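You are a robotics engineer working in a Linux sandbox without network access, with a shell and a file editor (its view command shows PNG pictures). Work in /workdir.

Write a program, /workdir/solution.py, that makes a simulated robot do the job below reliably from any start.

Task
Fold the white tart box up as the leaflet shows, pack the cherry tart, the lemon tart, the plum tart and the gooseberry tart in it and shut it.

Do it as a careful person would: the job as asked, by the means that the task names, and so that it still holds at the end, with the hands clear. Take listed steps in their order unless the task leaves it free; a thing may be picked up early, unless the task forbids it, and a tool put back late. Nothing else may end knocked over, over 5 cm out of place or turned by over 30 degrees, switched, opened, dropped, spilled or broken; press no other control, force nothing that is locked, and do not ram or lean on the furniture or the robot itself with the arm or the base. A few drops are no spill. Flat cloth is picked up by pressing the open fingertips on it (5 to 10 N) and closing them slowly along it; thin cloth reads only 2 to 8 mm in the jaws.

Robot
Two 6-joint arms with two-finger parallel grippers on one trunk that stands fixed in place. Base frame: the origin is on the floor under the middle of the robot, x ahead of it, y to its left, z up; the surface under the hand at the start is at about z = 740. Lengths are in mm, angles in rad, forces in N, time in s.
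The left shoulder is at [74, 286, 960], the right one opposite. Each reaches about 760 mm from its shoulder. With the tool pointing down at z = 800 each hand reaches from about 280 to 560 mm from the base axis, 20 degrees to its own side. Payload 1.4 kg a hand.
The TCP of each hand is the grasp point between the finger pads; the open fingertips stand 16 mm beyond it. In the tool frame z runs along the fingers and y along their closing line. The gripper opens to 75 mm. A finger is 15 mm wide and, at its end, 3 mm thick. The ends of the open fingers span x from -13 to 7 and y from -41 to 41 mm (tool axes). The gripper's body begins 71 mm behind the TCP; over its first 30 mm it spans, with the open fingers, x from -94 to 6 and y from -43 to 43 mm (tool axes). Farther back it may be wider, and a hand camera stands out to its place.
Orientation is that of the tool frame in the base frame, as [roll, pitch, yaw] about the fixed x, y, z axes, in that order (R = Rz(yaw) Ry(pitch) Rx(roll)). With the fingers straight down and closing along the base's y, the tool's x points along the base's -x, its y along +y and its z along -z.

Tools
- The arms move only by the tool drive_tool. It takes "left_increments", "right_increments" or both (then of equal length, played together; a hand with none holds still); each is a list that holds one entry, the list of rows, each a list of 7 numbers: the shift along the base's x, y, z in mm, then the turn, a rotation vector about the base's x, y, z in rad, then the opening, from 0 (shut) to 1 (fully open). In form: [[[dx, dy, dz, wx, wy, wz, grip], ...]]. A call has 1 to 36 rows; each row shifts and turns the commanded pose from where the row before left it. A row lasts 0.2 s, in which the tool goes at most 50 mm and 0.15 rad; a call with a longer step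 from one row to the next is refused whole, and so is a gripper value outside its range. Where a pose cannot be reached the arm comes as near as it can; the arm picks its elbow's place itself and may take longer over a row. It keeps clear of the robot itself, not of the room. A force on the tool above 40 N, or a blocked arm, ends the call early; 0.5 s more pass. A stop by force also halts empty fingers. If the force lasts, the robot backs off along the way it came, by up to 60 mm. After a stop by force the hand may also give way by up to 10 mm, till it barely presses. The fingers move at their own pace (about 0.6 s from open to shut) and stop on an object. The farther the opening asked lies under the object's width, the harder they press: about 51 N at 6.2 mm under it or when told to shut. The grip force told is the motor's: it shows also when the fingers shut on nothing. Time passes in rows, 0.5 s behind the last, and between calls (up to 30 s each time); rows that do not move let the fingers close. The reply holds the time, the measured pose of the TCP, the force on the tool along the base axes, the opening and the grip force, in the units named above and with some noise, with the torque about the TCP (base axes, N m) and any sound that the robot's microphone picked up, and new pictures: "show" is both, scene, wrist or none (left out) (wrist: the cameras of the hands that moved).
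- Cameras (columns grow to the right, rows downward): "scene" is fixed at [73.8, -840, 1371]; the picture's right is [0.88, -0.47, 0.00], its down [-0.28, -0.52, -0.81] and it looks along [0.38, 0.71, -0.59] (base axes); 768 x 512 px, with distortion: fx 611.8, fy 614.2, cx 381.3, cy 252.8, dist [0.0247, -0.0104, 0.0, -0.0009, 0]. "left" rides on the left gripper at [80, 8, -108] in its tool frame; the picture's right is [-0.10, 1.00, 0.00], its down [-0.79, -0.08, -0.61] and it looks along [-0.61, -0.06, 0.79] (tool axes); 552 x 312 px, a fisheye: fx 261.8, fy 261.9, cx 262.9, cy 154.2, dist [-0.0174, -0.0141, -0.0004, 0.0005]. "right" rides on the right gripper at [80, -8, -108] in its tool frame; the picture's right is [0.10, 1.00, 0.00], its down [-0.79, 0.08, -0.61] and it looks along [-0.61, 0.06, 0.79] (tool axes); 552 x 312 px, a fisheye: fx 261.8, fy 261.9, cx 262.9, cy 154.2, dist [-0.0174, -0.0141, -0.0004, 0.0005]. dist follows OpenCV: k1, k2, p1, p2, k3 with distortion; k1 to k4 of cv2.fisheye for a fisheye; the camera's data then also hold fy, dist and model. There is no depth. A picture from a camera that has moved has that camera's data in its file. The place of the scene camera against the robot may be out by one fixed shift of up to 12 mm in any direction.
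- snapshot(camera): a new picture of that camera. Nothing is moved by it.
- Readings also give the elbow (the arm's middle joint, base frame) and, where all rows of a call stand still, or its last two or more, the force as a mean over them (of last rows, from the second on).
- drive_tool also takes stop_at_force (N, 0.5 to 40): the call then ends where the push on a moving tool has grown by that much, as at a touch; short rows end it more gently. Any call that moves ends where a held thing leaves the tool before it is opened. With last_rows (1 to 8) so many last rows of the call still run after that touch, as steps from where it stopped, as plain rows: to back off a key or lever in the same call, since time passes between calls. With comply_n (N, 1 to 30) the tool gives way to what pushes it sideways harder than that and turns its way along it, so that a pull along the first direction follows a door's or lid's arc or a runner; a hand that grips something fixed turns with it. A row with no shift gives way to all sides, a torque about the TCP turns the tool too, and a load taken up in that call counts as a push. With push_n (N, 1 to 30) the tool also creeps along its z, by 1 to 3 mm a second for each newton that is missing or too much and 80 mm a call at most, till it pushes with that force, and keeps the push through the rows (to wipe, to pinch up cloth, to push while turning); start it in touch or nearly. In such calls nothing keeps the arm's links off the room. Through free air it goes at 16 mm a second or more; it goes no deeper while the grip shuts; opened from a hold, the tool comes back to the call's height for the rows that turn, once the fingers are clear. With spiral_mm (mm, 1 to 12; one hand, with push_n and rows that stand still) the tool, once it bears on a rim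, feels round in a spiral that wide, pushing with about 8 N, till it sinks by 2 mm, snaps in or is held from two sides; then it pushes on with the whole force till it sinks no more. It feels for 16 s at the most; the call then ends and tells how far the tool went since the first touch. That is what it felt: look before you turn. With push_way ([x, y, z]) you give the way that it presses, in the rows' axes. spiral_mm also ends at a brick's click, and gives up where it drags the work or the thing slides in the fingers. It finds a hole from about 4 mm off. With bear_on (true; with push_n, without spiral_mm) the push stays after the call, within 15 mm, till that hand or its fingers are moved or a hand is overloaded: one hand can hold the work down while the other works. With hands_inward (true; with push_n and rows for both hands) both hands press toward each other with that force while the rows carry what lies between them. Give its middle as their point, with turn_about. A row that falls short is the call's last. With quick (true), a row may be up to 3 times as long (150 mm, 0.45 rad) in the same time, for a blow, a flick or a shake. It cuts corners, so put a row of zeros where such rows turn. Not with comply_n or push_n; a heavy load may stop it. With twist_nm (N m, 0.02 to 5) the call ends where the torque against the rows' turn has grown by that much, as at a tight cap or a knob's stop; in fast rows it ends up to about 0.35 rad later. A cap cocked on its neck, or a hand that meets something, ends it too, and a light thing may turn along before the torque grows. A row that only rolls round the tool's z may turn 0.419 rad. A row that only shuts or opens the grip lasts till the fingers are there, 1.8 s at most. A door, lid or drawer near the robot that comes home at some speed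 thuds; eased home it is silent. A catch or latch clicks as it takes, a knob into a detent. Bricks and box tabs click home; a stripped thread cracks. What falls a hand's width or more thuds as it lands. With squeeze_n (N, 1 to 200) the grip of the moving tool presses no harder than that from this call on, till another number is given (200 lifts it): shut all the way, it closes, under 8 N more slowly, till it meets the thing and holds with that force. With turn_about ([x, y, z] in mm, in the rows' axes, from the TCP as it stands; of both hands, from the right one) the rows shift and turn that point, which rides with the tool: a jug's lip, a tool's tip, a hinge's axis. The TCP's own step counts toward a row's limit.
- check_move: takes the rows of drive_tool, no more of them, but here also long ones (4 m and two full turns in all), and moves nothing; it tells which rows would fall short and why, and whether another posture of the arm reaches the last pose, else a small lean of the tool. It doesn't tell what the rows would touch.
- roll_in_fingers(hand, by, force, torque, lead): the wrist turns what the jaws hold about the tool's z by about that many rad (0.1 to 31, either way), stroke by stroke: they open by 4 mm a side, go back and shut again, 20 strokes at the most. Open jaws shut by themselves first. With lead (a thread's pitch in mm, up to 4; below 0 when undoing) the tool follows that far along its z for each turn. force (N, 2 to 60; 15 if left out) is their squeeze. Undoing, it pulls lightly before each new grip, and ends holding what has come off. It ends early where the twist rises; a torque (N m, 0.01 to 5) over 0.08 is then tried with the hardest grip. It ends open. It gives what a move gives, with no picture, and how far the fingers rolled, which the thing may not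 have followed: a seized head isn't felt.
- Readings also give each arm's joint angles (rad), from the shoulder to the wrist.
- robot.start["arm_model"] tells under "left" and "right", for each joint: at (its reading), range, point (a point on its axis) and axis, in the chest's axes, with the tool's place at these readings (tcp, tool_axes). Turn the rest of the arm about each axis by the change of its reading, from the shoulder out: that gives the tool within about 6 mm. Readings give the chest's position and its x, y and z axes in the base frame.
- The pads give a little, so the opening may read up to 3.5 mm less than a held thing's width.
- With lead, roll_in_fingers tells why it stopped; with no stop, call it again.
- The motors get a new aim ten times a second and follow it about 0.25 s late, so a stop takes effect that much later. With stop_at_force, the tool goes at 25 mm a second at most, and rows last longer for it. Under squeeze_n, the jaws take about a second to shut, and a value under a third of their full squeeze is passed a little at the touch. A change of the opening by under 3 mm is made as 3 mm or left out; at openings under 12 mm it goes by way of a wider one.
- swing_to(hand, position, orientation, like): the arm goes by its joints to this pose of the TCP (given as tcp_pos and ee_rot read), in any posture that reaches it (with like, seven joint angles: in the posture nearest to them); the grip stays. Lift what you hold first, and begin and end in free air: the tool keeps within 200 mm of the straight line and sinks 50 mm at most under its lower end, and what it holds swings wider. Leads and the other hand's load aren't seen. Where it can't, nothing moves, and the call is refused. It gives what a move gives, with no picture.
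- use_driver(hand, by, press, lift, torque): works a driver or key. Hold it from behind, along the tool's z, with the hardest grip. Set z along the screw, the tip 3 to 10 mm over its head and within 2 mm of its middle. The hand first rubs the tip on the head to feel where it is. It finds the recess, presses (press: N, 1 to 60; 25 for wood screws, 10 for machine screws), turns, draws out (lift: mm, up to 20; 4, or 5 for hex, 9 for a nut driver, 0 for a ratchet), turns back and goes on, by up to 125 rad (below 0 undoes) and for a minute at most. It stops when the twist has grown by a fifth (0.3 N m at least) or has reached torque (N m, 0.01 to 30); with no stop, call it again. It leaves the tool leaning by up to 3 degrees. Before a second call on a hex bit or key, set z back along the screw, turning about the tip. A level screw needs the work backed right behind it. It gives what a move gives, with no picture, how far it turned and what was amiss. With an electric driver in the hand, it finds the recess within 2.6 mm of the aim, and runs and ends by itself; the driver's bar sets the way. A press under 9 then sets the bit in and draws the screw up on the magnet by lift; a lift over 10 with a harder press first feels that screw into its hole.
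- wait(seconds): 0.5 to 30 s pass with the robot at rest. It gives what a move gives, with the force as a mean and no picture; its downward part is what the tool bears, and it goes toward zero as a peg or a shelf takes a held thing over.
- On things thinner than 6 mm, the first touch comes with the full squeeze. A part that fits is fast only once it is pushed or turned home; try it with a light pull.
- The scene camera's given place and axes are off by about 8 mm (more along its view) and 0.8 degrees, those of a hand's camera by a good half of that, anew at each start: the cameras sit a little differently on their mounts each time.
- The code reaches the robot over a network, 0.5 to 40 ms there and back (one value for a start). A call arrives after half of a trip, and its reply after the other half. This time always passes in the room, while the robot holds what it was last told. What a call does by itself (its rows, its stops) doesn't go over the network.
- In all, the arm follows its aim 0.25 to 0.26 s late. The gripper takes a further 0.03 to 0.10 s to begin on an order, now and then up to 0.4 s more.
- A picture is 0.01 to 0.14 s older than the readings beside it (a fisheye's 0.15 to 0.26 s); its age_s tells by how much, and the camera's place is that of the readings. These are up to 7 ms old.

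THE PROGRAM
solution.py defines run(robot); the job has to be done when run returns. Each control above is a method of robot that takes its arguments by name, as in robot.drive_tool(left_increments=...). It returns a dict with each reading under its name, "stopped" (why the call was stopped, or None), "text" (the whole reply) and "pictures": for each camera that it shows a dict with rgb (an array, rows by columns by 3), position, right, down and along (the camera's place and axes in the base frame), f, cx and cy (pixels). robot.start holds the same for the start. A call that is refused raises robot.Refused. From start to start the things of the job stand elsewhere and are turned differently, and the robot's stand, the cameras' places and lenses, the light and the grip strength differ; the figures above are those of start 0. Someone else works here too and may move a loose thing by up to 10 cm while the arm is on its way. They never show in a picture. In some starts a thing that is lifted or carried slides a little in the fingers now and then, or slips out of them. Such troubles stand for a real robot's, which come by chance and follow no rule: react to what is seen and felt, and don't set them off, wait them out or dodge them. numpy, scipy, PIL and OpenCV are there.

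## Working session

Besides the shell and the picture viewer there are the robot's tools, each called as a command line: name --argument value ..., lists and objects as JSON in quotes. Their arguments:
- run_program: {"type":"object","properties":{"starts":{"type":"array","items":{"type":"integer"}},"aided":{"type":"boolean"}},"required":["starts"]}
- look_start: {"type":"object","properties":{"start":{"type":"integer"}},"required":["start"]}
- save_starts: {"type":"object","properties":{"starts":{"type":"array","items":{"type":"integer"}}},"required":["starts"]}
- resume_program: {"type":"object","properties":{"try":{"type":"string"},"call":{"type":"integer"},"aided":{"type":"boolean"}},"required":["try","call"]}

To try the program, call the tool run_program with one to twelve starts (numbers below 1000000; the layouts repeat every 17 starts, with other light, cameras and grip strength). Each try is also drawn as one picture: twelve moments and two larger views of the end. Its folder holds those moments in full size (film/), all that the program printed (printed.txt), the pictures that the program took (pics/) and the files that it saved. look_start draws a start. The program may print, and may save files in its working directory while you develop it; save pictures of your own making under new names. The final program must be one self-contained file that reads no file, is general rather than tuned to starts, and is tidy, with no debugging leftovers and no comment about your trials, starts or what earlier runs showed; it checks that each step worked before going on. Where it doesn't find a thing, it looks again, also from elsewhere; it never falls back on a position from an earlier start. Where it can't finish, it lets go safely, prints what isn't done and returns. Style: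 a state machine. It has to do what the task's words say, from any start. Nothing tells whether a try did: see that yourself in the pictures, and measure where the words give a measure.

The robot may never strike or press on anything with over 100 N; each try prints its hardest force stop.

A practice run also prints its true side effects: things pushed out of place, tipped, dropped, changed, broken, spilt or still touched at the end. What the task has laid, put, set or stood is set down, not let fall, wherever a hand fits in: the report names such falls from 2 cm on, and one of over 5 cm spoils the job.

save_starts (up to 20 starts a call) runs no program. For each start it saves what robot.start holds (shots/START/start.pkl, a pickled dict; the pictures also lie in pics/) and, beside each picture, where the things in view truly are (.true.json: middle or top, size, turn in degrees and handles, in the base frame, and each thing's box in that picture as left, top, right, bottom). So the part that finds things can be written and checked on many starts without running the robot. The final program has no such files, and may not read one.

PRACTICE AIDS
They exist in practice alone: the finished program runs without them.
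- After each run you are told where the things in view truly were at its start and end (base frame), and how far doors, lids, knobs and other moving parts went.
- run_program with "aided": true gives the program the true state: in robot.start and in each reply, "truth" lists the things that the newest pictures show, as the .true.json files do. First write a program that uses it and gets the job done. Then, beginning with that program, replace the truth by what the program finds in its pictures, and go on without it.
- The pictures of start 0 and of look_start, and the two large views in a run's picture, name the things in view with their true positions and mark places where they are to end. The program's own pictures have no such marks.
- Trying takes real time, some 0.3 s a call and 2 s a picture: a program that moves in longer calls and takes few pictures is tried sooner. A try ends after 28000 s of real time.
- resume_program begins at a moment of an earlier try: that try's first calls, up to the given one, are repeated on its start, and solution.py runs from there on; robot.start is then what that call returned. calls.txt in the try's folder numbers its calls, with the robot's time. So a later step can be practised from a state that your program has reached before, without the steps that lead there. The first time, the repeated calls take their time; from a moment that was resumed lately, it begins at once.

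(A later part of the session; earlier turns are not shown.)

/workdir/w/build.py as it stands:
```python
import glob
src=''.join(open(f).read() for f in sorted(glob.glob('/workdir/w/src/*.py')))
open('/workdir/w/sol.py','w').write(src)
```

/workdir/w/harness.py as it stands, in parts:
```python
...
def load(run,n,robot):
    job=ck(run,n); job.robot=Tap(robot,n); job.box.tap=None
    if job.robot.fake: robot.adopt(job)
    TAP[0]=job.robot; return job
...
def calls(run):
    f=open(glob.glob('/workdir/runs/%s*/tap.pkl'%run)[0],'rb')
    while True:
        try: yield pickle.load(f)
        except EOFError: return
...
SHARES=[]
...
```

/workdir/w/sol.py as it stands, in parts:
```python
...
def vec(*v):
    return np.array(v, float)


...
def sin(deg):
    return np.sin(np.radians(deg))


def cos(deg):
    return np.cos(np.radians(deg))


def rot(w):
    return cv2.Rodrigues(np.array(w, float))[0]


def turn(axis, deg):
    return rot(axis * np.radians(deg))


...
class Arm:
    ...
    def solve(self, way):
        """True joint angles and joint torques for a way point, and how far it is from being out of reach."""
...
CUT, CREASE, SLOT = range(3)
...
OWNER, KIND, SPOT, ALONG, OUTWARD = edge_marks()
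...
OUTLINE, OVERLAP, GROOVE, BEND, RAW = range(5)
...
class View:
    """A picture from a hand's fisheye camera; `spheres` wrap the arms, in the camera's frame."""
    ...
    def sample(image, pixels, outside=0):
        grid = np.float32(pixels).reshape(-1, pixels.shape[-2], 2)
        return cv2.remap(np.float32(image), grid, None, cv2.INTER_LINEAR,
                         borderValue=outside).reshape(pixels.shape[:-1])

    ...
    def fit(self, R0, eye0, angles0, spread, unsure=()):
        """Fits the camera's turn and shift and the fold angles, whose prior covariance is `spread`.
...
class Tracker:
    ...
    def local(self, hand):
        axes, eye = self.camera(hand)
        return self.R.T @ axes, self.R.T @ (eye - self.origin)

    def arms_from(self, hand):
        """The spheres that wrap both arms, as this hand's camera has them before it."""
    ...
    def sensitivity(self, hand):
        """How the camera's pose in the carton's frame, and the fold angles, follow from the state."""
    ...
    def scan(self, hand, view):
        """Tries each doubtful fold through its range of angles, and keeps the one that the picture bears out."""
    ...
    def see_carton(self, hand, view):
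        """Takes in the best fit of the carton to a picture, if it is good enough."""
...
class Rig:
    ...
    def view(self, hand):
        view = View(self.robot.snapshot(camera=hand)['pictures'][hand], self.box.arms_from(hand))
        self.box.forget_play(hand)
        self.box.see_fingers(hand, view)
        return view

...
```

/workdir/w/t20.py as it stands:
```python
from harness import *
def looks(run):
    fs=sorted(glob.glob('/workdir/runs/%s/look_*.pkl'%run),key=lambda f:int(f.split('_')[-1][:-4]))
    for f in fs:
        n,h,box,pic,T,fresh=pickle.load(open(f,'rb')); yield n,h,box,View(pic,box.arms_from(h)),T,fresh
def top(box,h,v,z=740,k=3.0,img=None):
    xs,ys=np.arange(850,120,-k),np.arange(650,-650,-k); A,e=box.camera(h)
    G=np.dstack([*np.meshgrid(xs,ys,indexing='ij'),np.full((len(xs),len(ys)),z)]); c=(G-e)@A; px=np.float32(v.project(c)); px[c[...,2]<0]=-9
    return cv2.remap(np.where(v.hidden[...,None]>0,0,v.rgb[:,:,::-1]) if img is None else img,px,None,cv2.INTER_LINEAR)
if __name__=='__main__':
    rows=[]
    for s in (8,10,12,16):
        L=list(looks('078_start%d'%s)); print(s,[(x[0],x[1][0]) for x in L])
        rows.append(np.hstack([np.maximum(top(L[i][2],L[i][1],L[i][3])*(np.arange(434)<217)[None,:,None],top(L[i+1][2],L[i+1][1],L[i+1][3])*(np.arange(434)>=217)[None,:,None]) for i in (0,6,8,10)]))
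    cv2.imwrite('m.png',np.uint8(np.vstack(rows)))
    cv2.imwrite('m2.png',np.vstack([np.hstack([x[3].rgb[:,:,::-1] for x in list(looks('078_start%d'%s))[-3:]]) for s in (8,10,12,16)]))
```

```bash
cd /workdir/w; cat vis.py; cat t21.py | head -40; cat mont.py
```

```text
import numpy as np, cv2
UP=np.array([0,0,1.])
def rot(w): return cv2.Rodrigues(np.array(w,float))[0]
def unit(v): return v/(np.linalg.norm(v,axis=-1,keepdims=True)+1e-12)
CARD=3.0
def both_ends(half): return half+[(-u,v) for u,v in half[::-1]]
def blank():
    P={'floor':(None,None,both_ends([(81.5,-84.8),(81.5,88.2)])),
       'front':('floor',(0,1),both_ends([(81,88.2),(81,139.2)])),
       'rim':('front',(0,1),both_ends([(80,139.2),(80,146.3)])),
       'inner':('rim',(0,1),both_ends([(79.5,146.3),(77,196.5),(61.5,196.5),(60,199.6),(29.5,199.6),(28,196.5)])),
       'back':('floor',(0,-1),both_ends([(81,-84.8),(81,-135.8)])),
       'lid':('back',(0,-1),both_ends([(77.5,-135.8),(77.5,-298.8)])),
       'flap':('lid',(0,-1),both_ends([(73,-298.8),(61.3,-342.3)]))}
    for n,s in (('near',-1),('far',1)):
        m=lambda pts:[(s*u,v) for u,v in pts]
        P[n+' side']=('floor',(s,0),m([(81.5,85),(133.6,85),(133.6,-81.3),(81.5,-81.3)]))
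        P[n+' front ear']=(n+' side',(0,1),m([(84,85),(84,145.5),(122.3,145.5),(132,126),(132,85)]))
        P[n+' back ear']=(n+' side',(0,-1),m([(84,-81.3),(84,-139.3),(122,-139.3),(131.7,-119),(131.7,-81.3)]))
        P[n+' wing']=('lid',(s,0),m([(77.5,-292),(121.3,-275.3),(121.3,-189),(110,-168),(101,-156.5),(92,-147.5),(84,-143.3),(77.5,-141.5)]))
    return P
class Panel:
    def __init__(s,i,name,parent,out,outline):
        s.i=i; s.name=name; s.parent=parent; s.outline=np.c_[outline,np.zeros(len(outline))]
        if parent is not None: s.out=np.array([*out,0.]); s.hinge=s.outline[0]; s.axis=np.cross(s.out,UP)
B=blank(); NAMES=list(B); IX={n:i for i,n in enumerate(NAMES)}; NP=len(NAMES)
PANELS=[Panel(i,n,IX.get(B[n][0]),*B[n][1:]) for i,n in enumerate(NAMES)]
CHAIN=np.eye(NP)
for p in PANELS[1:]: CHAIN[p.i]+=CHAIN[p.parent]
def panel_frames(angles):
    R=np.tile(np.eye(3),(NP,1,1)); t=np.tile(UP*CARD/2,(NP,1))
    for p in PANELS[1:]:
        R[p.i]=R[p.parent]@rot(p.axis*angles[p.i]); t[p.i]=t[p.parent]+(R[p.parent]-R[p.i])@p.hinge
    return R,t
def edge_samples(step=7.):
    S=[]
    for p in PANELS:
        o=p.outline; turn=np.sign(np.cross(o,np.roll(o,-1,0))[:,2].sum())
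        for a,b in zip(o,np.roll(o,-1,0)):
            n=int(round(np.linalg.norm(b-a)/step)); e=unit(b-a)
            for k in range(n):
                x=a+(b-a)*(k+0.5)/n
                if any(c.parent==p.i and abs((x-c.hinge)@c.out)<0.1 and (x-c.outline[0])@(x-c.outline[-1])<0 for c in PANELS[1:]): continue
                crease=p.parent is not None and abs((x-p.hinge)@p.out)<0.1
                S.append((p.i,int(crease),*x,*e,*(np.cross(e,UP)*turn)))
    for u in (-57,-51,-45,-39,-33,33,39,45,51,57): S.append((0,2,u,82,0,1,0,0,0,1,0))
    S=np.array(S); return S[:,0].astype(int),S[:,1].astype(int),S[:,2:5],S[:,5:8],S[:,8:11]
OWNER,KIND,SPOT,ALONG,OUTWARD=edge_samples()
def inside(poly,x):
    a=poly[:,None,:2]; b=np.roll(a,-1,0)
    cross=(a[...,1]>x[:,1])!=(b[...,1]>x[:,1])
    return (cross&(x[:,0]<a[...,0]+(x[:,1]-a[...,1])*(b[...,0]-a[...,0])/(b[...,1]-a[...,1]+1e-12))).sum(0)%2==1
def first_hit(frames,eye,X):
    """For each ray from eye through X: the panel met first (-1 for none) and how far along, X being at 1."""
    best=np.full(len(X),np.inf); who=np.full(len(X),-1)
    for p,R,t in zip(PANELS,*frames):
        e=(eye-t)@R; d=(X-eye)@R
        k=(np.sign(e[2])*CARD/2-e[2])/np.where(np.abs(d[:,2])<1e-9,1e-9,d[:,2])
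        hit=(k>0)&(k<best)&inside(p.outline,e+k[:,None]*d)
        best[hit]=k[hit]; who[hit]=p.i
    return who,best
class View:
    def __init__(s,pic):
        s.pic=pic; s.rgb=pic['rgb']; s.h,s.w=s.rgb.shape[:2]
        f=cv2.GaussianBlur(s.rgb.astype(np.float32),(0,0),0.7)+4
        s.log=np.log(f); lum=s.log.mean(2); warm=s.log[...,0]-s.log[...,2]
        bright=lum>np.percentile(lum,88); s.cast=np.percentile(warm[bright],30); s.white=np.median(lum[bright])
        s.lum=lum-s.white; s.warm=warm-s.cast
        s.dark=(s.lum<-0.75)&(s.warm<0.3)
        s.card=np.clip((0.5-s.warm)/0.25,0,1)*np.clip((s.lum+0.95)/0.3,0,1)
        s.masked=cv2.dilate(cv2.morphologyEx(s.dark.astype(np.uint8),cv2.MORPH_OPEN,np.ones((5,5),np.uint8)),np.ones((7,7),np.uint8)).astype(np.float32)
    def project(s,c):
        p=s.pic; k=p['dist']; r=np.hypot(c[...,0],c[...,1])+1e-9; a=np.arctan2(r,c[...,2]); a2=np.minimum(a*a,2.6)
        g=a*(1+a2*(k[0]+a2*(k[1]+a2*(k[2]+a2*k[3]))))/r
        return np.stack([p['f']*c[...,0]*g+p['cx'],p['fy']*c[...,1]*g+p['cy']],-1)
    def rays(s,px):
        p=s.pic; k=p['dist']; m=(np.asarray(px,float)-[p['cx'],p['cy']])/[p['f'],p['fy']]; r=np.linalg.norm(m,axis=-1)+1e-9; a=r.copy()
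        for _ in range(8): a2=a*a; a=r/(1+a2*(k[0]+a2*(k[1]+a2*(k[2]+a2*k[3]))))
        return np.concatenate([m*(np.sin(a)/r)[...,None],np.cos(a)[...,None]],-1)
    def sample(s,img,px,border=0):
        px=np.asarray(px,np.float32); q=px.reshape(-1,px.shape[-2],2) if px.ndim>2 else px[None]
        return cv2.remap(np.asarray(img,np.float32),q[...,0],q[...,1],cv2.INTER_LINEAR,borderMode=cv2.BORDER_CONSTANT,borderValue=border).reshape(px.shape[:-1])
def visible_edges(view,R,eye,angles):
    """R, eye: the camera's axes (columns) and place in the carton's frame."""
    fr=panel_frames(angles); PR=fr[0][OWNER]; on=lambda v:np.einsum('nij,nj->ni',PR,v)
    X=on(SPOT)+fr[1][OWNER]; e=on(ALONG); o=on(OUTWARD); n=PR[:,:,2]; ray=unit(X-eye)
    across=unit(np.cross(e,ray)); across*=np.sign((across*o).sum(1))[:,None]
    facing=-np.sign((ray*n).sum(1)); cut=KIND==0
    side=np.where(cut,np.sign((across*n).sum(1)),facing); off=side[:,None]*UP*CARD/2
    X=X+on(off); dist=np.linalg.norm(X-eye,axis=1)[:,None]
    _,k=first_hit(fr,eye,X-0.6*o); seen=(1-k)*dist[:,0]<3+CARD/np.maximum(np.abs((ray*n).sum(1)),0.15)
    gap=dist/view.pic['f']
    near,k=first_hit(fr,eye,X+across*gap*2); far,_=first_hit(fr,eye,X+across*gap*5)
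    free=(near<0)&(far<0)
    kind=np.where(free,0,np.where(cut,1,np.where((np.abs(angles[OWNER])<0.3)|(KIND==2),2,3)))
    seen&=~((kind==1)&(((k-1)*dist[:,0]<6)|(near<0)))&(np.abs((ray*e).sum(1))<0.95)
    px=view.project((X-eye)@R); t=unit(view.project((X+e-eye)@R)-px); m=np.c_[-t[:,1],t[:,0]]
    m*=np.sign(((view.project((X+across-eye)@R)-px)*m).sum(1))[:,None]
    seen&=view.sample(view.masked,px,1)<0.5
    i=np.flatnonzero(seen); return i,(SPOT+off)[i],kind[i],px[i],m[i]
def edge_evidence(view,kind,px,m,reach):
    k=np.arange(-reach-4,reach+5); t=np.c_[m[:,1],-m[:,0]]
    line=px[:,None]+k[None,:,None]*m[:,None]
    prof=lambda img,b=0:sum(view.sample(img,line+j*t[:,None],b) for j in (-2,0,2))/3
    cut=lambda a,j:a[:,4+j:a.shape[1]-4+j]
    lum=prof(np.exp(view.lum)); card=prof(view.card); hid=prof(view.masked,1)
    step=cut(lum,-1)-cut(lum,1); level=np.maximum(cut(lum,-2),cut(lum,2))+1e-3
    rim=np.clip(step/level,0,None)*(cut(card,-3)-cut(card,3)).clip(0,1)/0.15
    plain=np.abs(step)/level*np.maximum(cut(card,-3),cut(card,3))/0.06
    groove=(np.minimum(cut(lum,-4),cut(lum,4))-cut(lum,0)).clip(0)/level*np.minimum(cut(card,-4),cut(card,4))/0.05
    e=np.choose(kind[:,None],[rim,plain,groove,np.maximum(plain,groove)])*(cut(hid,0)<0.1)
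    a,b,c=e[:,:-2],e[:,1:-1],e[:,2:]
    peak=np.where((b>a)&(b>=c),b,0); top=np.argsort(-peak,1)[:,:4]; g=lambda x:np.take_along_axis(x,top,1)
    at=top+1-reach+0.5*(g(a)-g(c))/np.minimum(g(a)-2*g(b)+g(c),-1e-6)
    return at.clip(-reach,reach),np.tanh(g(peak))**2
NOISE=np.array([0.6,1.2,1.0,1.5])
def fit(view,R0,eye0,angles0,cov,rounds=(40,20,10,6,4)):
    """Gauss-Newton fit of the camera's turn and shift and the fold angles; cov is their prior spread."""
    y=np.zeros(6+NP); prior=np.linalg.inv(cov); P=cov
    for reach in rounds:
        R=rot(y[:3])@R0; eye=eye0+y[3:6]; angles=angles0+y[6:]
        i,spot,kind,px,m=visible_edges(view,R,eye,angles)
        if len(i)<10: return y*0,prior*0,0,None
        at,strength=edge_evidence(view,kind,px,m,reach)
        FR,Ft=panel_frames(angles); X=np.einsum('nij,nj->ni',FR[OWNER[i]],spot)+Ft[OWNER[i]]
        g=np.stack([((view.project((X+d-eye)@R)-px)*m).sum(1) for d in np.eye(3)*0.1],1)*10
        J=np.zeros((len(i),6+NP)); J[:,:3]=-np.cross(X-eye,g); J[:,3:6]=-g
        for p in PANELS[1:]:
            J[:,6+p.i]=CHAIN[OWNER[i],p.i]*(np.cross(FR[p.i]@p.axis,X-FR[p.i]@p.hinge-Ft[p.i])*g).sum(1)
        d=np.zeros(6+NP); own=np.sqrt(np.einsum('ni,ij,nj->n',J,cov,J))
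        for width in reach*np.array([0.6,0.45,0.35,0.25,0.2]):
            sg=np.hypot(NOISE[kind],np.minimum(width,own))[:,None]; r=at-(J@d)[:,None]
            like=strength*np.exp(-0.5*(r/sg)**2); total=like.sum(1)+0.08
            w=like.sum(1)/total/sg[:,0]**2/3; r=(like*r).sum(1)/(like.sum(1)+1e-9)
            info=J.T@(J*w[:,None]); d=d+np.linalg.solve(info+prior,J.T@(w*r)-prior@(y+d))
        y=y+d
    good=(strength*(np.abs(at-(J@d)[:,None])<2)).max(1)
    return y,info,good[kind==0].mean() if (kind==0).any() else 0,dict(i=i,kind=kind,px=px+(J@d)[:,None]*m,m=m,good=good,r=r)
def draw(view,dbg,k=2):
    im=cv2.resize(view.rgb[:,:,::-1],None,fx=k,fy=k,interpolation=cv2.INTER_CUBIC).copy()
    if dbg:
        for p,c,g in zip(dbg['px'],dbg['kind'],dbg['good']):
            cv2.circle(im,tuple(int(x) for x in (p+0.5)*k-0.5+0.5),2 if g<0.4 else 1,(0,0,255) if g<0.4 else [(0,255,0),(255,0,0),(255,255,0),(255,0,255)][c],-1)
    return im
from t20 import *
np.set_printoptions(precision=2)
P={}; ims=[]
for s in (8,10,12,16):
    for n,h,box,v,T,fresh in looks('078_start%d'%s):
        L=np.log(cv2.GaussianBlur(v.rgb.astype(np.float32),(0,0),0.7)+4); ab=np.dstack([L[...,0]-L[...,1],L[...,1]-L[...,2],L.mean(2)])
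        wood=(v.card<0.05)&(v.hidden==0)&(L.mean(2)>3); ref=np.median(ab[wood],0); ab-=ref
        A,e=box.camera(h)
        if n<6: print(s,h,'ref',ref,'card',np.median(ab[v.card>0.9],0),'woodsd',ab[wood].std(0))
        for k,t in T.items():
            if not k.endswith(' tart'): continue
            g=np.arange(-50,50.1,1.0); G=np.dstack([*np.meshgrid(g,g,indexing='ij'),0*g+0*g[:,None]+8])+t['centre']; c=(G-e)@A; px=np.float32(v.project(c))
            if v.sample(v.hidden,px,1)[30:70,30:70].mean()>(0.45 if k[0]=='p' else 0.05) or px[20:80,20:80,1].min()<0: continue
            im=cv2.remap(ab,px,None,cv2.INTER_LINEAR); r=np.hypot(*np.meshgrid(g[20:-20],g[20:-20]))
            d={'c':im[...,0],'p':-im[...,1],'g':-im[...,0],'l':im[...,1]}[k[0]]; K=np.float32((r>10)&(r<19)); K=K/K.sum(); K2=np.float32((r>22)&(r<29)); sc=cv2.matchTemplate(d,K-K2/K2.sum(),cv2.TM_CCORR); i,j=np.unravel_index(sc.argmax(),sc.shape)
            sub=im[i:i+61,j:j+61]; prof=np.array([np.median(sub[(r>=a)&(r<a+2)],0) for a in range(0,32,2)])
            P.setdefault(k,[]).append((s,h,n,np.linalg.norm(c[50,50]),prof))
            if np.linalg.norm(c[50,50])<240: ims.append(cv2.resize(cv2.remap(v.rgb[:,:,::-1],px,None,cv2.INTER_LINEAR)[i:i+61,j:j+61],None,fx=3,fy=3))
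for k,v in P.items():
    a=np.array([x[4] for x in v]); print(k,len(v),'fill',a[:,7].mean(0),'min',a[:,7].min(0),'max',a[:,7].max(0),'rim',a[:,11].mean(0),a[:,11].std(0))
    near=np.array([x[4] for x in v if x[3]<260] or [v[0][4]]).mean(0); print(near.T)
cv2.imwrite('m.png',np.vstack([np.hstack(ims[i:i+7]) for i in range(0,len(ims)-6,7)]))
import sys
from PIL import Image, ImageDraw
def mont(files,out,cols=2,scale=1.0,size=None):
    ims=[Image.open(f).convert('RGB') for f in files]
    if size is None: size=(int(max(i.width for i in ims)*scale),int(max(i.height for i in ims)*scale))
    rows=(len(ims)+cols-1)//cols
    W=Image.new('RGB',(size[0]*cols,size[1]*rows))
    for k,(im,f) in enumerate(zip(ims,files)):
        s=min(size[0]/im.width,size[1]/im.height)
        im=im.resize((int(im.width*s),int(im.height*s)),Image.LANCZOS)
        ImageDraw.Draw(im).text((3,3),f.split('/')[-1],fill=(0,255,0))
        W.paste(im,((k%cols)*size[0],(k//cols)*size[1]))
    W.save(out)
if __name__=='__main__':
    mont(sys.argv[3:],'/workdir/w/m.png',int(sys.argv[1]),float(sys.argv[2]))
```

```bash
cd /workdir/w; cat > ov.py <<'E'
"""ov.py run:n ... -> m.png overlay of the fit"""
from harness import *
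import cv2
def getlook(run,n):
    f=glob.glob('/workdir/runs/%s/look_%s.pkl'%(run,n))[0]
    n,hand,box,pic,T,fresh=pickle.load(open(f,'rb'))
    return hand,box,View(pic,box.arms_from(hand)),T,fresh
def overlay(hand,box,view,k=1.5):
    old=sol.GOOD_FIT; sol.GOOD_FIT=0; SHARES.clear(); box.see_carton(hand,view); sol.GOOD_FIT=old
    H=box.sensitivity(hand); y,info,e,m=view.fit(*box.local(hand),box.angles,H@box.P@H.T)
    im=view.rgb[:,:,::-1].copy(); im[view.hidden>0.5]=(im[view.hidden>0.5]*0.7+(40,0,0)).astype(np.uint8)
    im=cv2.resize(im,None,fx=k,fy=k,interpolation=cv2.INTER_CUBIC)
    for p,c,g in zip(e.pixel,e.look,m):
        q=tuple(int(x) for x in (p+0.5)*k)
        col=[(0,200,0),(255,0,0),(255,255,0),(255,0,255),(0,200,255)][c]
        if g<0.4: cv2.circle(im,q,3,(0,0,255),1)
        cv2.circle(im,q,1,col,-1)
    cv2.putText(im,' '.join('%.2f'%s for s in SHARES),(4,16),0,0.5,(0,255,0))
    return im
if __name__=='__main__':
    ims=[]
    for a in sys.argv[1:]:
        run,n=a.split(':'); run=run.replace('s','_start'); h,b,v,T,fr=getlook(run,n); im=overlay(h,b,v); cv2.putText(im,a,(4,34),0,0.5,(0,255,0)); ims.append(im)
    if len(ims)%2 and len(ims)>1: ims.append(0*ims[0])
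    cv2.imwrite('/workdir/w/m.png',np.vstack([np.hstack(ims[i:i+2]) for i in range(0,len(ims),2)]))
E
export OMP_NUM_THREADS=1 OPENBLAS_NUM_THREADS=1; python ov.py 079s13:73 079s13:125 079s14:184 079s11:149
```

```text
(no output)
```

View /workdir/w/m.png

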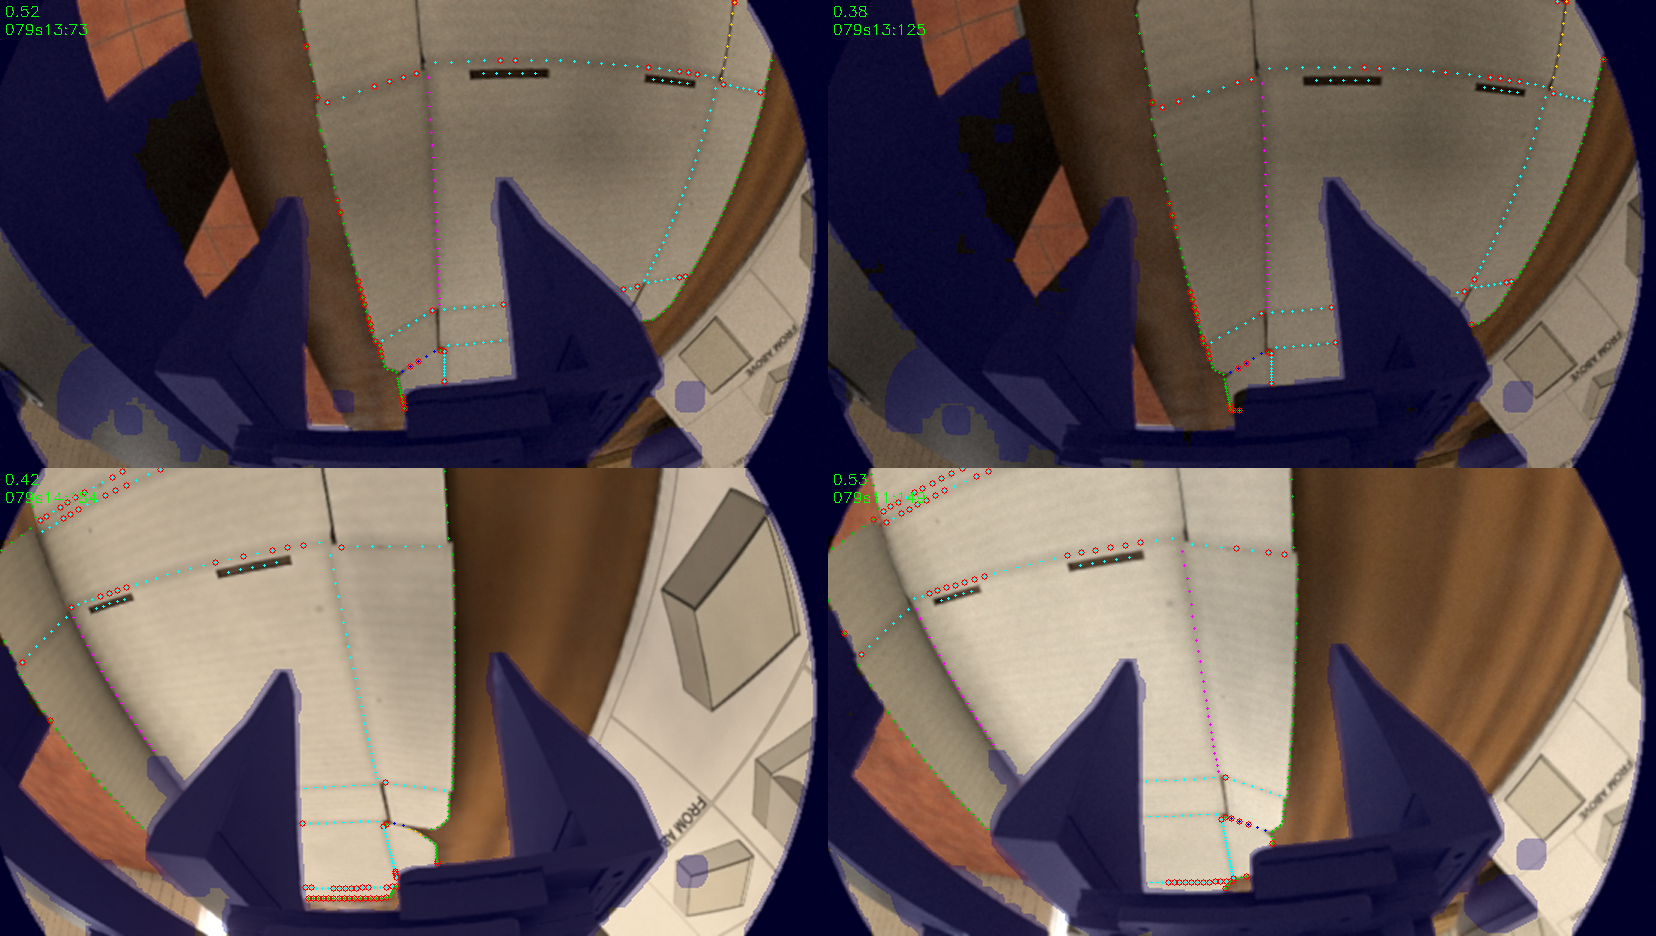

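```bash
cd /workdir/w; cat > q1.py <<'E'
from ov import *
from multiprocessing import Pool
def one(f):
    run,n=f.split('/')[-2],f.split('_')[-1][:-4]
    rng=np.random.default_rng(int(n)); out=[]
    try: h,b0,v,T,fr=getlook(run,n)
    except Exception as e: return []
    if len(b0.guesses)>0 or int(n)<6: return []
    ref=None
    for k in range(5):
        b=pickle.loads(pickle.dumps(b0))
        if k:
            a=rng.uniform(0,360) if k<3 else rng.choice([90,270])+b.yaw+rng.normal()*4; d=rng.uniform(12,100) if k!=4 else rng.uniform(12,40)
            b.origin=b.origin+d*vec(cos(a),sin(a),0); b.R=turn(Z,rng.normal()*(5 if k<3 else 1))@b.R
        if b.ranges: b.scan(h,v)
        H=b.sensitivity(h); S=H@b.P@H.T; R,eye=b.local(h); y,info,e,m=v.fit(R,eye,b.angles,S)
        tip=(rot(y[:3])@R)@vec(0,40,140)+eye+y[3:6]
        if ref is None: ref=tip
        faint=v.sample(v.card,e.pixel+4*e.normal)>0.5 if len(m) else m
        mah=y@np.linalg.solve(S,y)
        out.append((run,n,k,np.linalg.norm(tip-ref),e.mark,e.look,e.worth,m,faint,mah))
    return out
if __name__=='__main__':
    fs=sorted(glob.glob('/workdir/runs/079_*/look_*.pkl'))
    with Pool(2) as p: r=sum(p.map(one,fs,4),[])
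    pickle.dump(r,open('q1.pkl','wb')); print(len(r))
E
export OMP_NUM_THREADS=1 OPENBLAS_NUM_THREADS=1; time python q1.py
cat > q2.py <<'E'
from harness import *
r=pickle.load(open('q1.pkl','rb'))
def metric(x,wg,ws,a,pr,wf=0.5):
    _,_,_,_,mark,look,worth,m,faint,mah=x
    if len(m)==0: return 0
    faint=(look!=OUTLINE)|(faint>0)
    w=worth*np.where(KIND[mark]==SLOT,ws,np.where(look==GROOVE,wg,np.where(faint,wf,1)))
    ways=[w*(np.abs(ALONG[mark,k])>0.6) for k in (0,1)]
    return min((w@m+a*pr)/(w.sum()+a) for w in ways)
good=[x for x in r if x[2]==0]; bad=[x for x in r if x[2] and x[3]>8]
print(len(good),len(bad))
for nm,sel in (('OUTLINE',0),('OVERLAP',1),('GROOVE',2),('BEND',3),('RAW',4)):
    print(nm,[round(np.concatenate([x[7][(x[5]==sel)&(KIND[x[4]]!=SLOT)] for x in s]).mean(),2) for s in (good,bad)])
print('slot',[round(np.concatenate([x[7][KIND[x[4]]==SLOT] for x in s]).mean(),2) for s in (good,bad)])
for p in [(0,0,3,0.4),(0.15,1,3,0.4),(0.3,1,3,0.4),(0.3,2,3,0.4),(0.5,1,3,0.4),(0.5,2,3,0.4),(0.5,2,6,0.5),(1,2,3,0.4),(1,2,3,0.4,1)]:
    g=np.array([metric(x,*p) for x in good]); b=np.array([metric(x,*p) for x in bad])
    print(p,'good',np.round(np.percentile(g,[0,2,10,50])*100),'bad',np.round(np.percentile(b,[50,90,97,99,100])*100))
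E
python q2.py
```

```text
1245
249 797
OUTLINE [np.float64(0.87), np.float64(0.29)]
OVERLAP [np.float64(0.81), np.float64(0.31)]
GROOVE [np.float64(0.59), np.float64(0.23)]
BEND [np.float64(0.91), np.float64(0.55)]
RAW [np.float64(0.67), np.float64(0.13)]
slot [np.float64(0.97), np.float64(0.09)]
(0, 0, 3, 0.4) good [ 0. 40. 49. 86.] bad [ 9. 32. 49. 59. 82.]
(0.15, 1, 3, 0.4) good [ 0. 55. 61. 79.] bad [10. 26. 40. 51. 78.]
(0.3, 1, 3, 0.4) good [ 0. 51. 57. 73.] bad [11. 25. 37. 49. 75.]
(0.3, 2, 3, 0.4) good [ 0. 55. 63. 75.] bad [10. 24. 39. 49. 77.]
(0.5, 1, 3, 0.4) good [ 0. 48. 55. 68.] bad [11. 25. 35. 49. 72.]
(0.5, 2, 3, 0.4) good [ 0. 51. 59. 70.] bad [11. 23. 36. 49. 73.]
(0.5, 2, 6, 0.5) good [ 0. 52. 59. 70.] bad [13. 26. 38. 52. 73.]
(1, 2, 3, 0.4) good [ 0. 44. 53. 64.] bad [11. 24. 34. 49. 69.]
(1, 2, 3, 0.4, 1) good [ 0. 44. 53. 63.] bad [10. 23. 34. 50. 68.]
real	0m47.671s
user	1m29.389s
sys	0m4.353s
```

View /workdir/runs/079_start9/film.png

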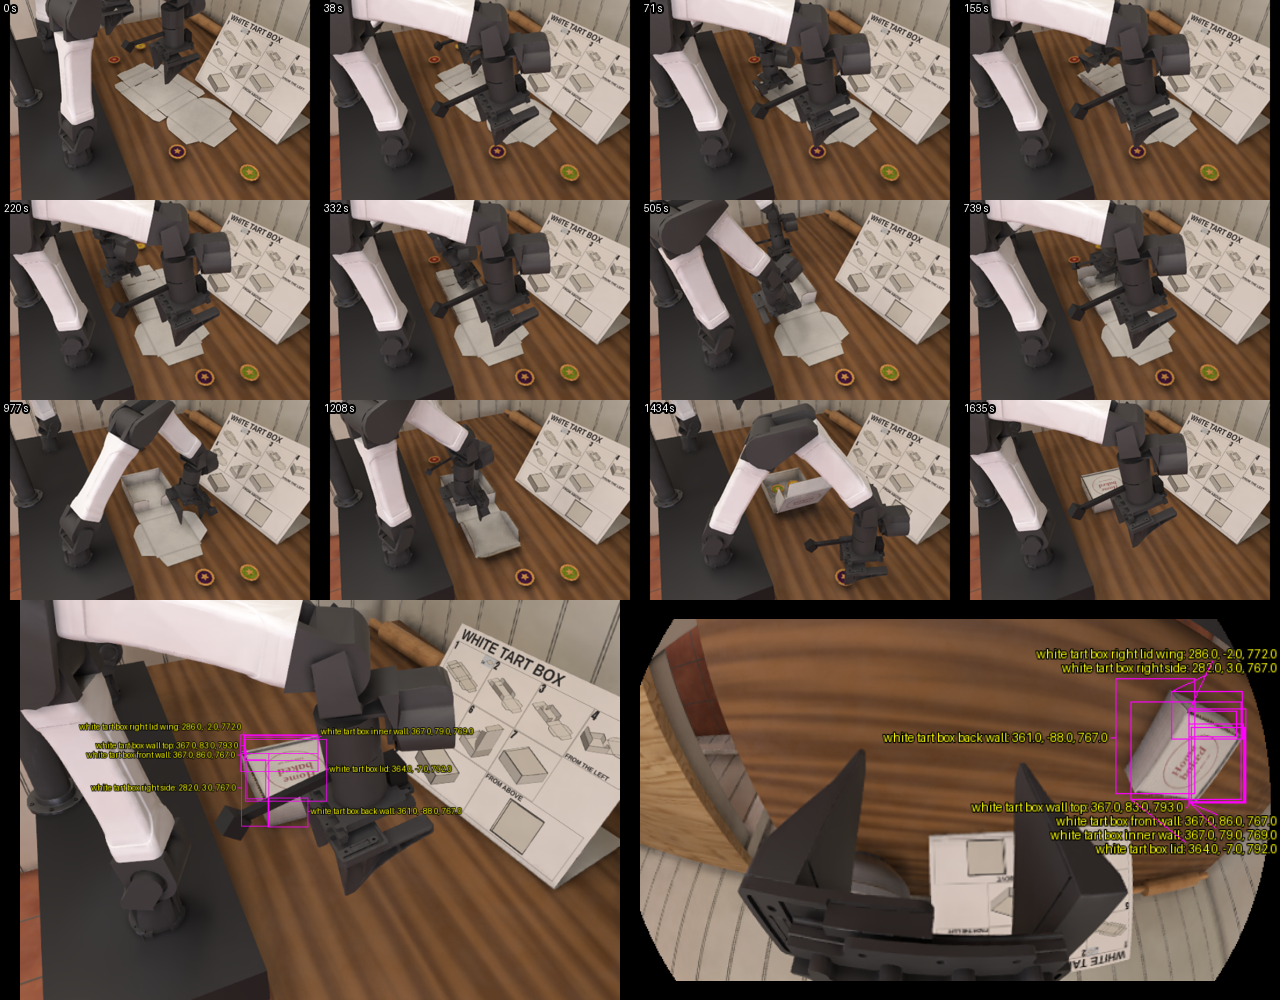

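```bash
cd /workdir/w; cat src/b_table.py; python - <<'E'
from harness import *
for n,name,k,r in calls('079_start9'):
    if 104<=n<=122 or n==570: print(n,name,{a:(len(b[0]) if 'incr' in a else b) for a,b in k.items() if a!='show'},r.get('right_opening'),r.get('right_grip_force'),r.get('right_tcp_pos'),r.get('right_force'))
    if n==570: print(r['text'][:1500])
    if n==112: print([t for t in r['truth'] if 'plum' in t['name']])
E
```

```text
# ---------------------------------------------------------------- the table and the tarts

# Tints are the logarithms of red over green and of green over blue. These are taken from the table's wood.
PASTRY = vec(0.01, 0.2)
FILLINGS = {'cherry': vec(1.2, -0.3), 'lemon': vec(-0.15, 1.0), 'plum': vec(0.45, -0.75), 'gooseberry': vec(-0.43, 0.72)}
TART_RADIUS, TART_HEIGHT, FILLING_HEIGHT = 26.5, 20.0, 17.5
CELL = 6.0


def grid(xs, ys, z):
    return np.dstack([*np.meshgrid(xs, ys, indexing='ij'), np.full((len(xs), len(ys)), z)])


def ring(inner, outer, step):
    side = np.arange(-round(30 / step), round(30 / step) + 1) * step
    r = np.hypot(side, side[:, None])
    weight = np.clip((np.minimum(r - inner, outer - r)) / step + 0.5, 0, 1)
    return np.float32(weight / weight.sum())


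class Table:
    """What the cameras have shown of the table: bare wood, white things beside the carton, and the tarts' feet."""

    def __init__(self, box):
        self.box = box
        self.cells = grid(np.arange(170, 830, CELL), np.arange(-660, 661, CELL), TABLE)
        self.seen, self.bare, self.white = np.zeros((3, *self.cells.shape[:2]), bool)
        self.wood = {}
        self.tarts = {}

    def tint(self, hand, view):
        if hand not in self.wood:
            self.wood[hand] = np.median(view.tint[(view.card < 0.05) & (view.hidden == 0)], 0)
        return view.tint - self.wood[hand]

    def pixels(self, hand, view, spots):
        axes, eye = self.box.camera(hand)
        return view.project((spots - eye) @ axes)

    def chart(self, hand, view):
        pixels, tint = self.pixels(hand, view, self.cells), self.tint(hand, view)
        clear = view.sample(view.hidden, pixels, 1) < 0.1
        red, yellow = (view.sample(cv2.blur(tint[..., k], (3, 3)), pixels) for k in (0, 1))
        carton = np.zeros(clear.shape, np.uint8)
        for outline in self.box.outlines():
            cv2.fillConvexPoly(carton, np.int32((outline - self.cells[0, 0])[:, 1::-1] / CELL + 0.5), 1)
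        clear &= cv2.dilate(carton, np.ones((7, 7))) == 0
        self.seen |= clear
        self.bare |= clear & (np.abs(red - 0.8 * yellow) < 0.2) & (red + yellow > -0.4)
        self.white |= cv2.morphologyEx(np.uint8(clear & (view.sample(view.card, pixels) > 0.7)),
                                       cv2.MORPH_OPEN, np.ones((3, 3))) > 0

    def near_edge(self):
        middle = np.abs(self.cells[0, :, 1]) < 420
        seen, bare = self.seen[:, middle].sum(1), self.bare[:, middle].sum(1)
        x = self.cells[:, 0, 0]
        return x[(bare < 0.5 * seen) & (seen > 25) & (x < 420)].max(initial=x[0])

    def from_leaflet(self, spots):
        """How far spots are from the leaflet, which leans back from its foot."""
        foot = self.white & ~self.bare & (self.cells[..., 0] > 450) & (np.abs(self.cells[..., 1]) < 450)
        away = cv2.distanceTransform(np.uint8(~foot), cv2.DIST_L2, 5) * CELL
        below = (spots - self.cells[0, 0]) @ np.array([[0, 1], [1, 0], [0, -0.4]]) / CELL
        return View.sample(away, below.reshape(1, -1, 2), 500).reshape(spots.shape[:-1])

    def free_spots(self, margin):
        bare = cv2.morphologyEx(np.uint8(self.bare), cv2.MORPH_CLOSE, np.ones((11, 11))) & ~self.white
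        bare[self.cells[..., 0] <= self.near_edge()] = 0
        return self.cells[cv2.distanceTransform(np.pad(bare, 1), cv2.DIST_L2, 5)[1:-1, 1:-1] * CELL > margin]

    def match(self, hand, view, name, around, reach):
        """The foot of the best likeness of a tart within reach of a place and at its height, and how good it is."""
        step = 1.5 if reach < 200 else 2.5
        side = np.arange(-reach - 30, reach + 31, step)
        spots = grid(around[0] + side, around[1] + side, around[2] + FILLING_HEIGHT)
        pixels, tint = self.pixels(hand, view, spots), self.tint(hand, view) - PASTRY
        colour = FILLINGS[name] - PASTRY
        along, aside = (tint @ (c / (colour @ colour)) for c in (colour, colour[::-1] * (1, -1)))
        nearest = tint @ unit(colour) >= np.max([tint @ unit(c - PASTRY) for c in FILLINGS.values()], 0)
        filling = view.sample(nearest * np.clip((along - 1.2 * np.abs(aside) - 0.15) / 0.45, 0, 1), pixels)
        pastry = view.sample((np.abs(tint[..., 0]) < 0.25) & (tint[..., 1] > -0.3), pixels)
        mean = lambda image, *radii: cv2.filter2D(image, -1, ring(*radii, step), borderType=cv2.BORDER_CONSTANT)
        score = ((mean(filling, 11, 20) - mean(filling, 20.5, 29) - 0.3 * mean(filling, -9, 4))
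                 * (2 * mean(pastry, 21.5, 25)).clip(0, 1))
        best = np.unravel_index(np.argmax(score), score.shape)
        return spots[best] - FILLING_HEIGHT * Z, score[best]
104 drive_tool {'right_increments': 1} 74.9 0.1 [319.4, -265.1, 798.1] [-0.9, 0.3, 0.1]
105 drive_tool {'right_increments': 2} 74.9 0.1 [319.2, -264.8, 762.3] [-0.1, -0.1, 0.3]
106 drive_tool {'right_increments': 1} 74.9 0.1 [319.2, -265.4, 760.4] [0.0, 0.0, 0.5]
107 drive_tool {'right_increments': 12, 'squeeze_n': 4} 44.9 2.4 [318.5, -266.3, 760.9] [0.3, 0.1, 0.1]
108 drive_tool {'right_increments': 3} 44.9 2.6 [320.7, -266.4, 797.1] [1.2, 0.6, -0.9]
109 drive_tool {'right_increments': 2} 44.9 3.3 [318.7, -265.7, 850.8] [0.1, 0.1, -0.9]
110 drive_tool {'right_increments': 11} 44.9 2.7 [369.7, -417.3, 860.8] [-1.2, 0.8, -0.9]
111 drive_tool {'right_increments': 2} 44.9 2.9 [369.7, -417.5, 860.8] [-1.5, 0.0, 0.0]
112 snapshot {'camera': 'right'} None None None None
[{'name': 'plum tart', 'centre': [373.0, -425.0, 849.0], 'size': [53.0, 53.0, 20.0], 'yaw': 34.0, 'tilt': 0, 'foot_top_z': [839.0, 860.0]}]
113 drive_tool {'right_increments': 1} 44.9 2.8 [366.0, -417.3, 867.9] [2.0, -0.2, 0.0]
114 drive_tool {'right_increments': 3} 44.9 2.6 [367.5, -418.4, 804.7] [-0.4, 0.6, -0.1]
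115 drive_tool {'right_increments': 1} 44.9 1.9 [367.1, -416.3, 802.4] [-1.2, 0.8, -1.0]
116 drive_tool {'right_increments': 1} 44.9 2.9 [371.9, -417.9, 803.6] [0.3, -0.3, -2.0]
117 drive_tool {'right_increments': 1} 44.9 3.5 [370.8, -417.4, 806.0] [0.4, -1.4, -0.3]
118 drive_tool {'right_increments': 1} 44.9 2.6 [370.0, -416.9, 775.4] [-0.7, 0.0, 0.3]
119 drive_tool {'right_increments': 1} 44.9 2.2 [368.2, -416.8, 773.8] [-0.7, -0.7, 0.1]
120 drive_tool {'right_increments': 1} 44.9 2.9 [367.1, -415.8, 773.9] [-0.7, 0.5, -0.3]
121 drive_tool {'right_increments': 1} 44.9 2.4 [370.2, -417.6, 774.1] [-1.1, 0.0, 0.7]
122 drive_tool {'right_increments': 4} 44.9 3.3 [370.7, -417.9, 770.2] [0.3, 0.2, -0.3]
570 drive_tool {'right_increments': 36} 0.0 41.7 [361.5, -58.5, 879.8] [-3.8, -5.7, 5.7]
t: 1268.4
left_tcp_pos: [367.4, 47.2, 756.1]
left_ee_rot: [-2.932, 0.527, 1.97]
left_force: [-1.3, -5.2, 15.6]
left_torque: [0.7, -0.34, -0.05]
left_opening: 0.0
left_grip_force: 45.1
left_joint angles: [0.553, 0.649, 0.0, 1.962, 0.209, 1.1, -0.597]
left_elbow: [213.0, 205.9, 1169.9]
right_tcp_pos: [361.5, -58.5, 879.8]
right_ee_rot: [2.649, -0.023, 3.087]
right_force: [-3.8, -5.7, 5.7]
right_torque: [0.03, 0.06, 0.05]
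right_opening: 0.0
right_grip_force: 41.7
right_joint angles: [0.436, 0.442, 0.0, 1.784, 0.689, 1.131, 0.548]
right_elbow: [179.9, -243.8, 1199.0]
right joints allow a turn about the tool's z of: [1.396, -2.793]
the left forearm leant on something, up to 4 N
chest position: [-0.4, -0.2, 959.9]
chest axes: [[1.0, 0.0, 0.0004], [0.0, 1.0, 0.0002], [-0.0004, -0.0002, 1.0]]
stops so far: 1
```

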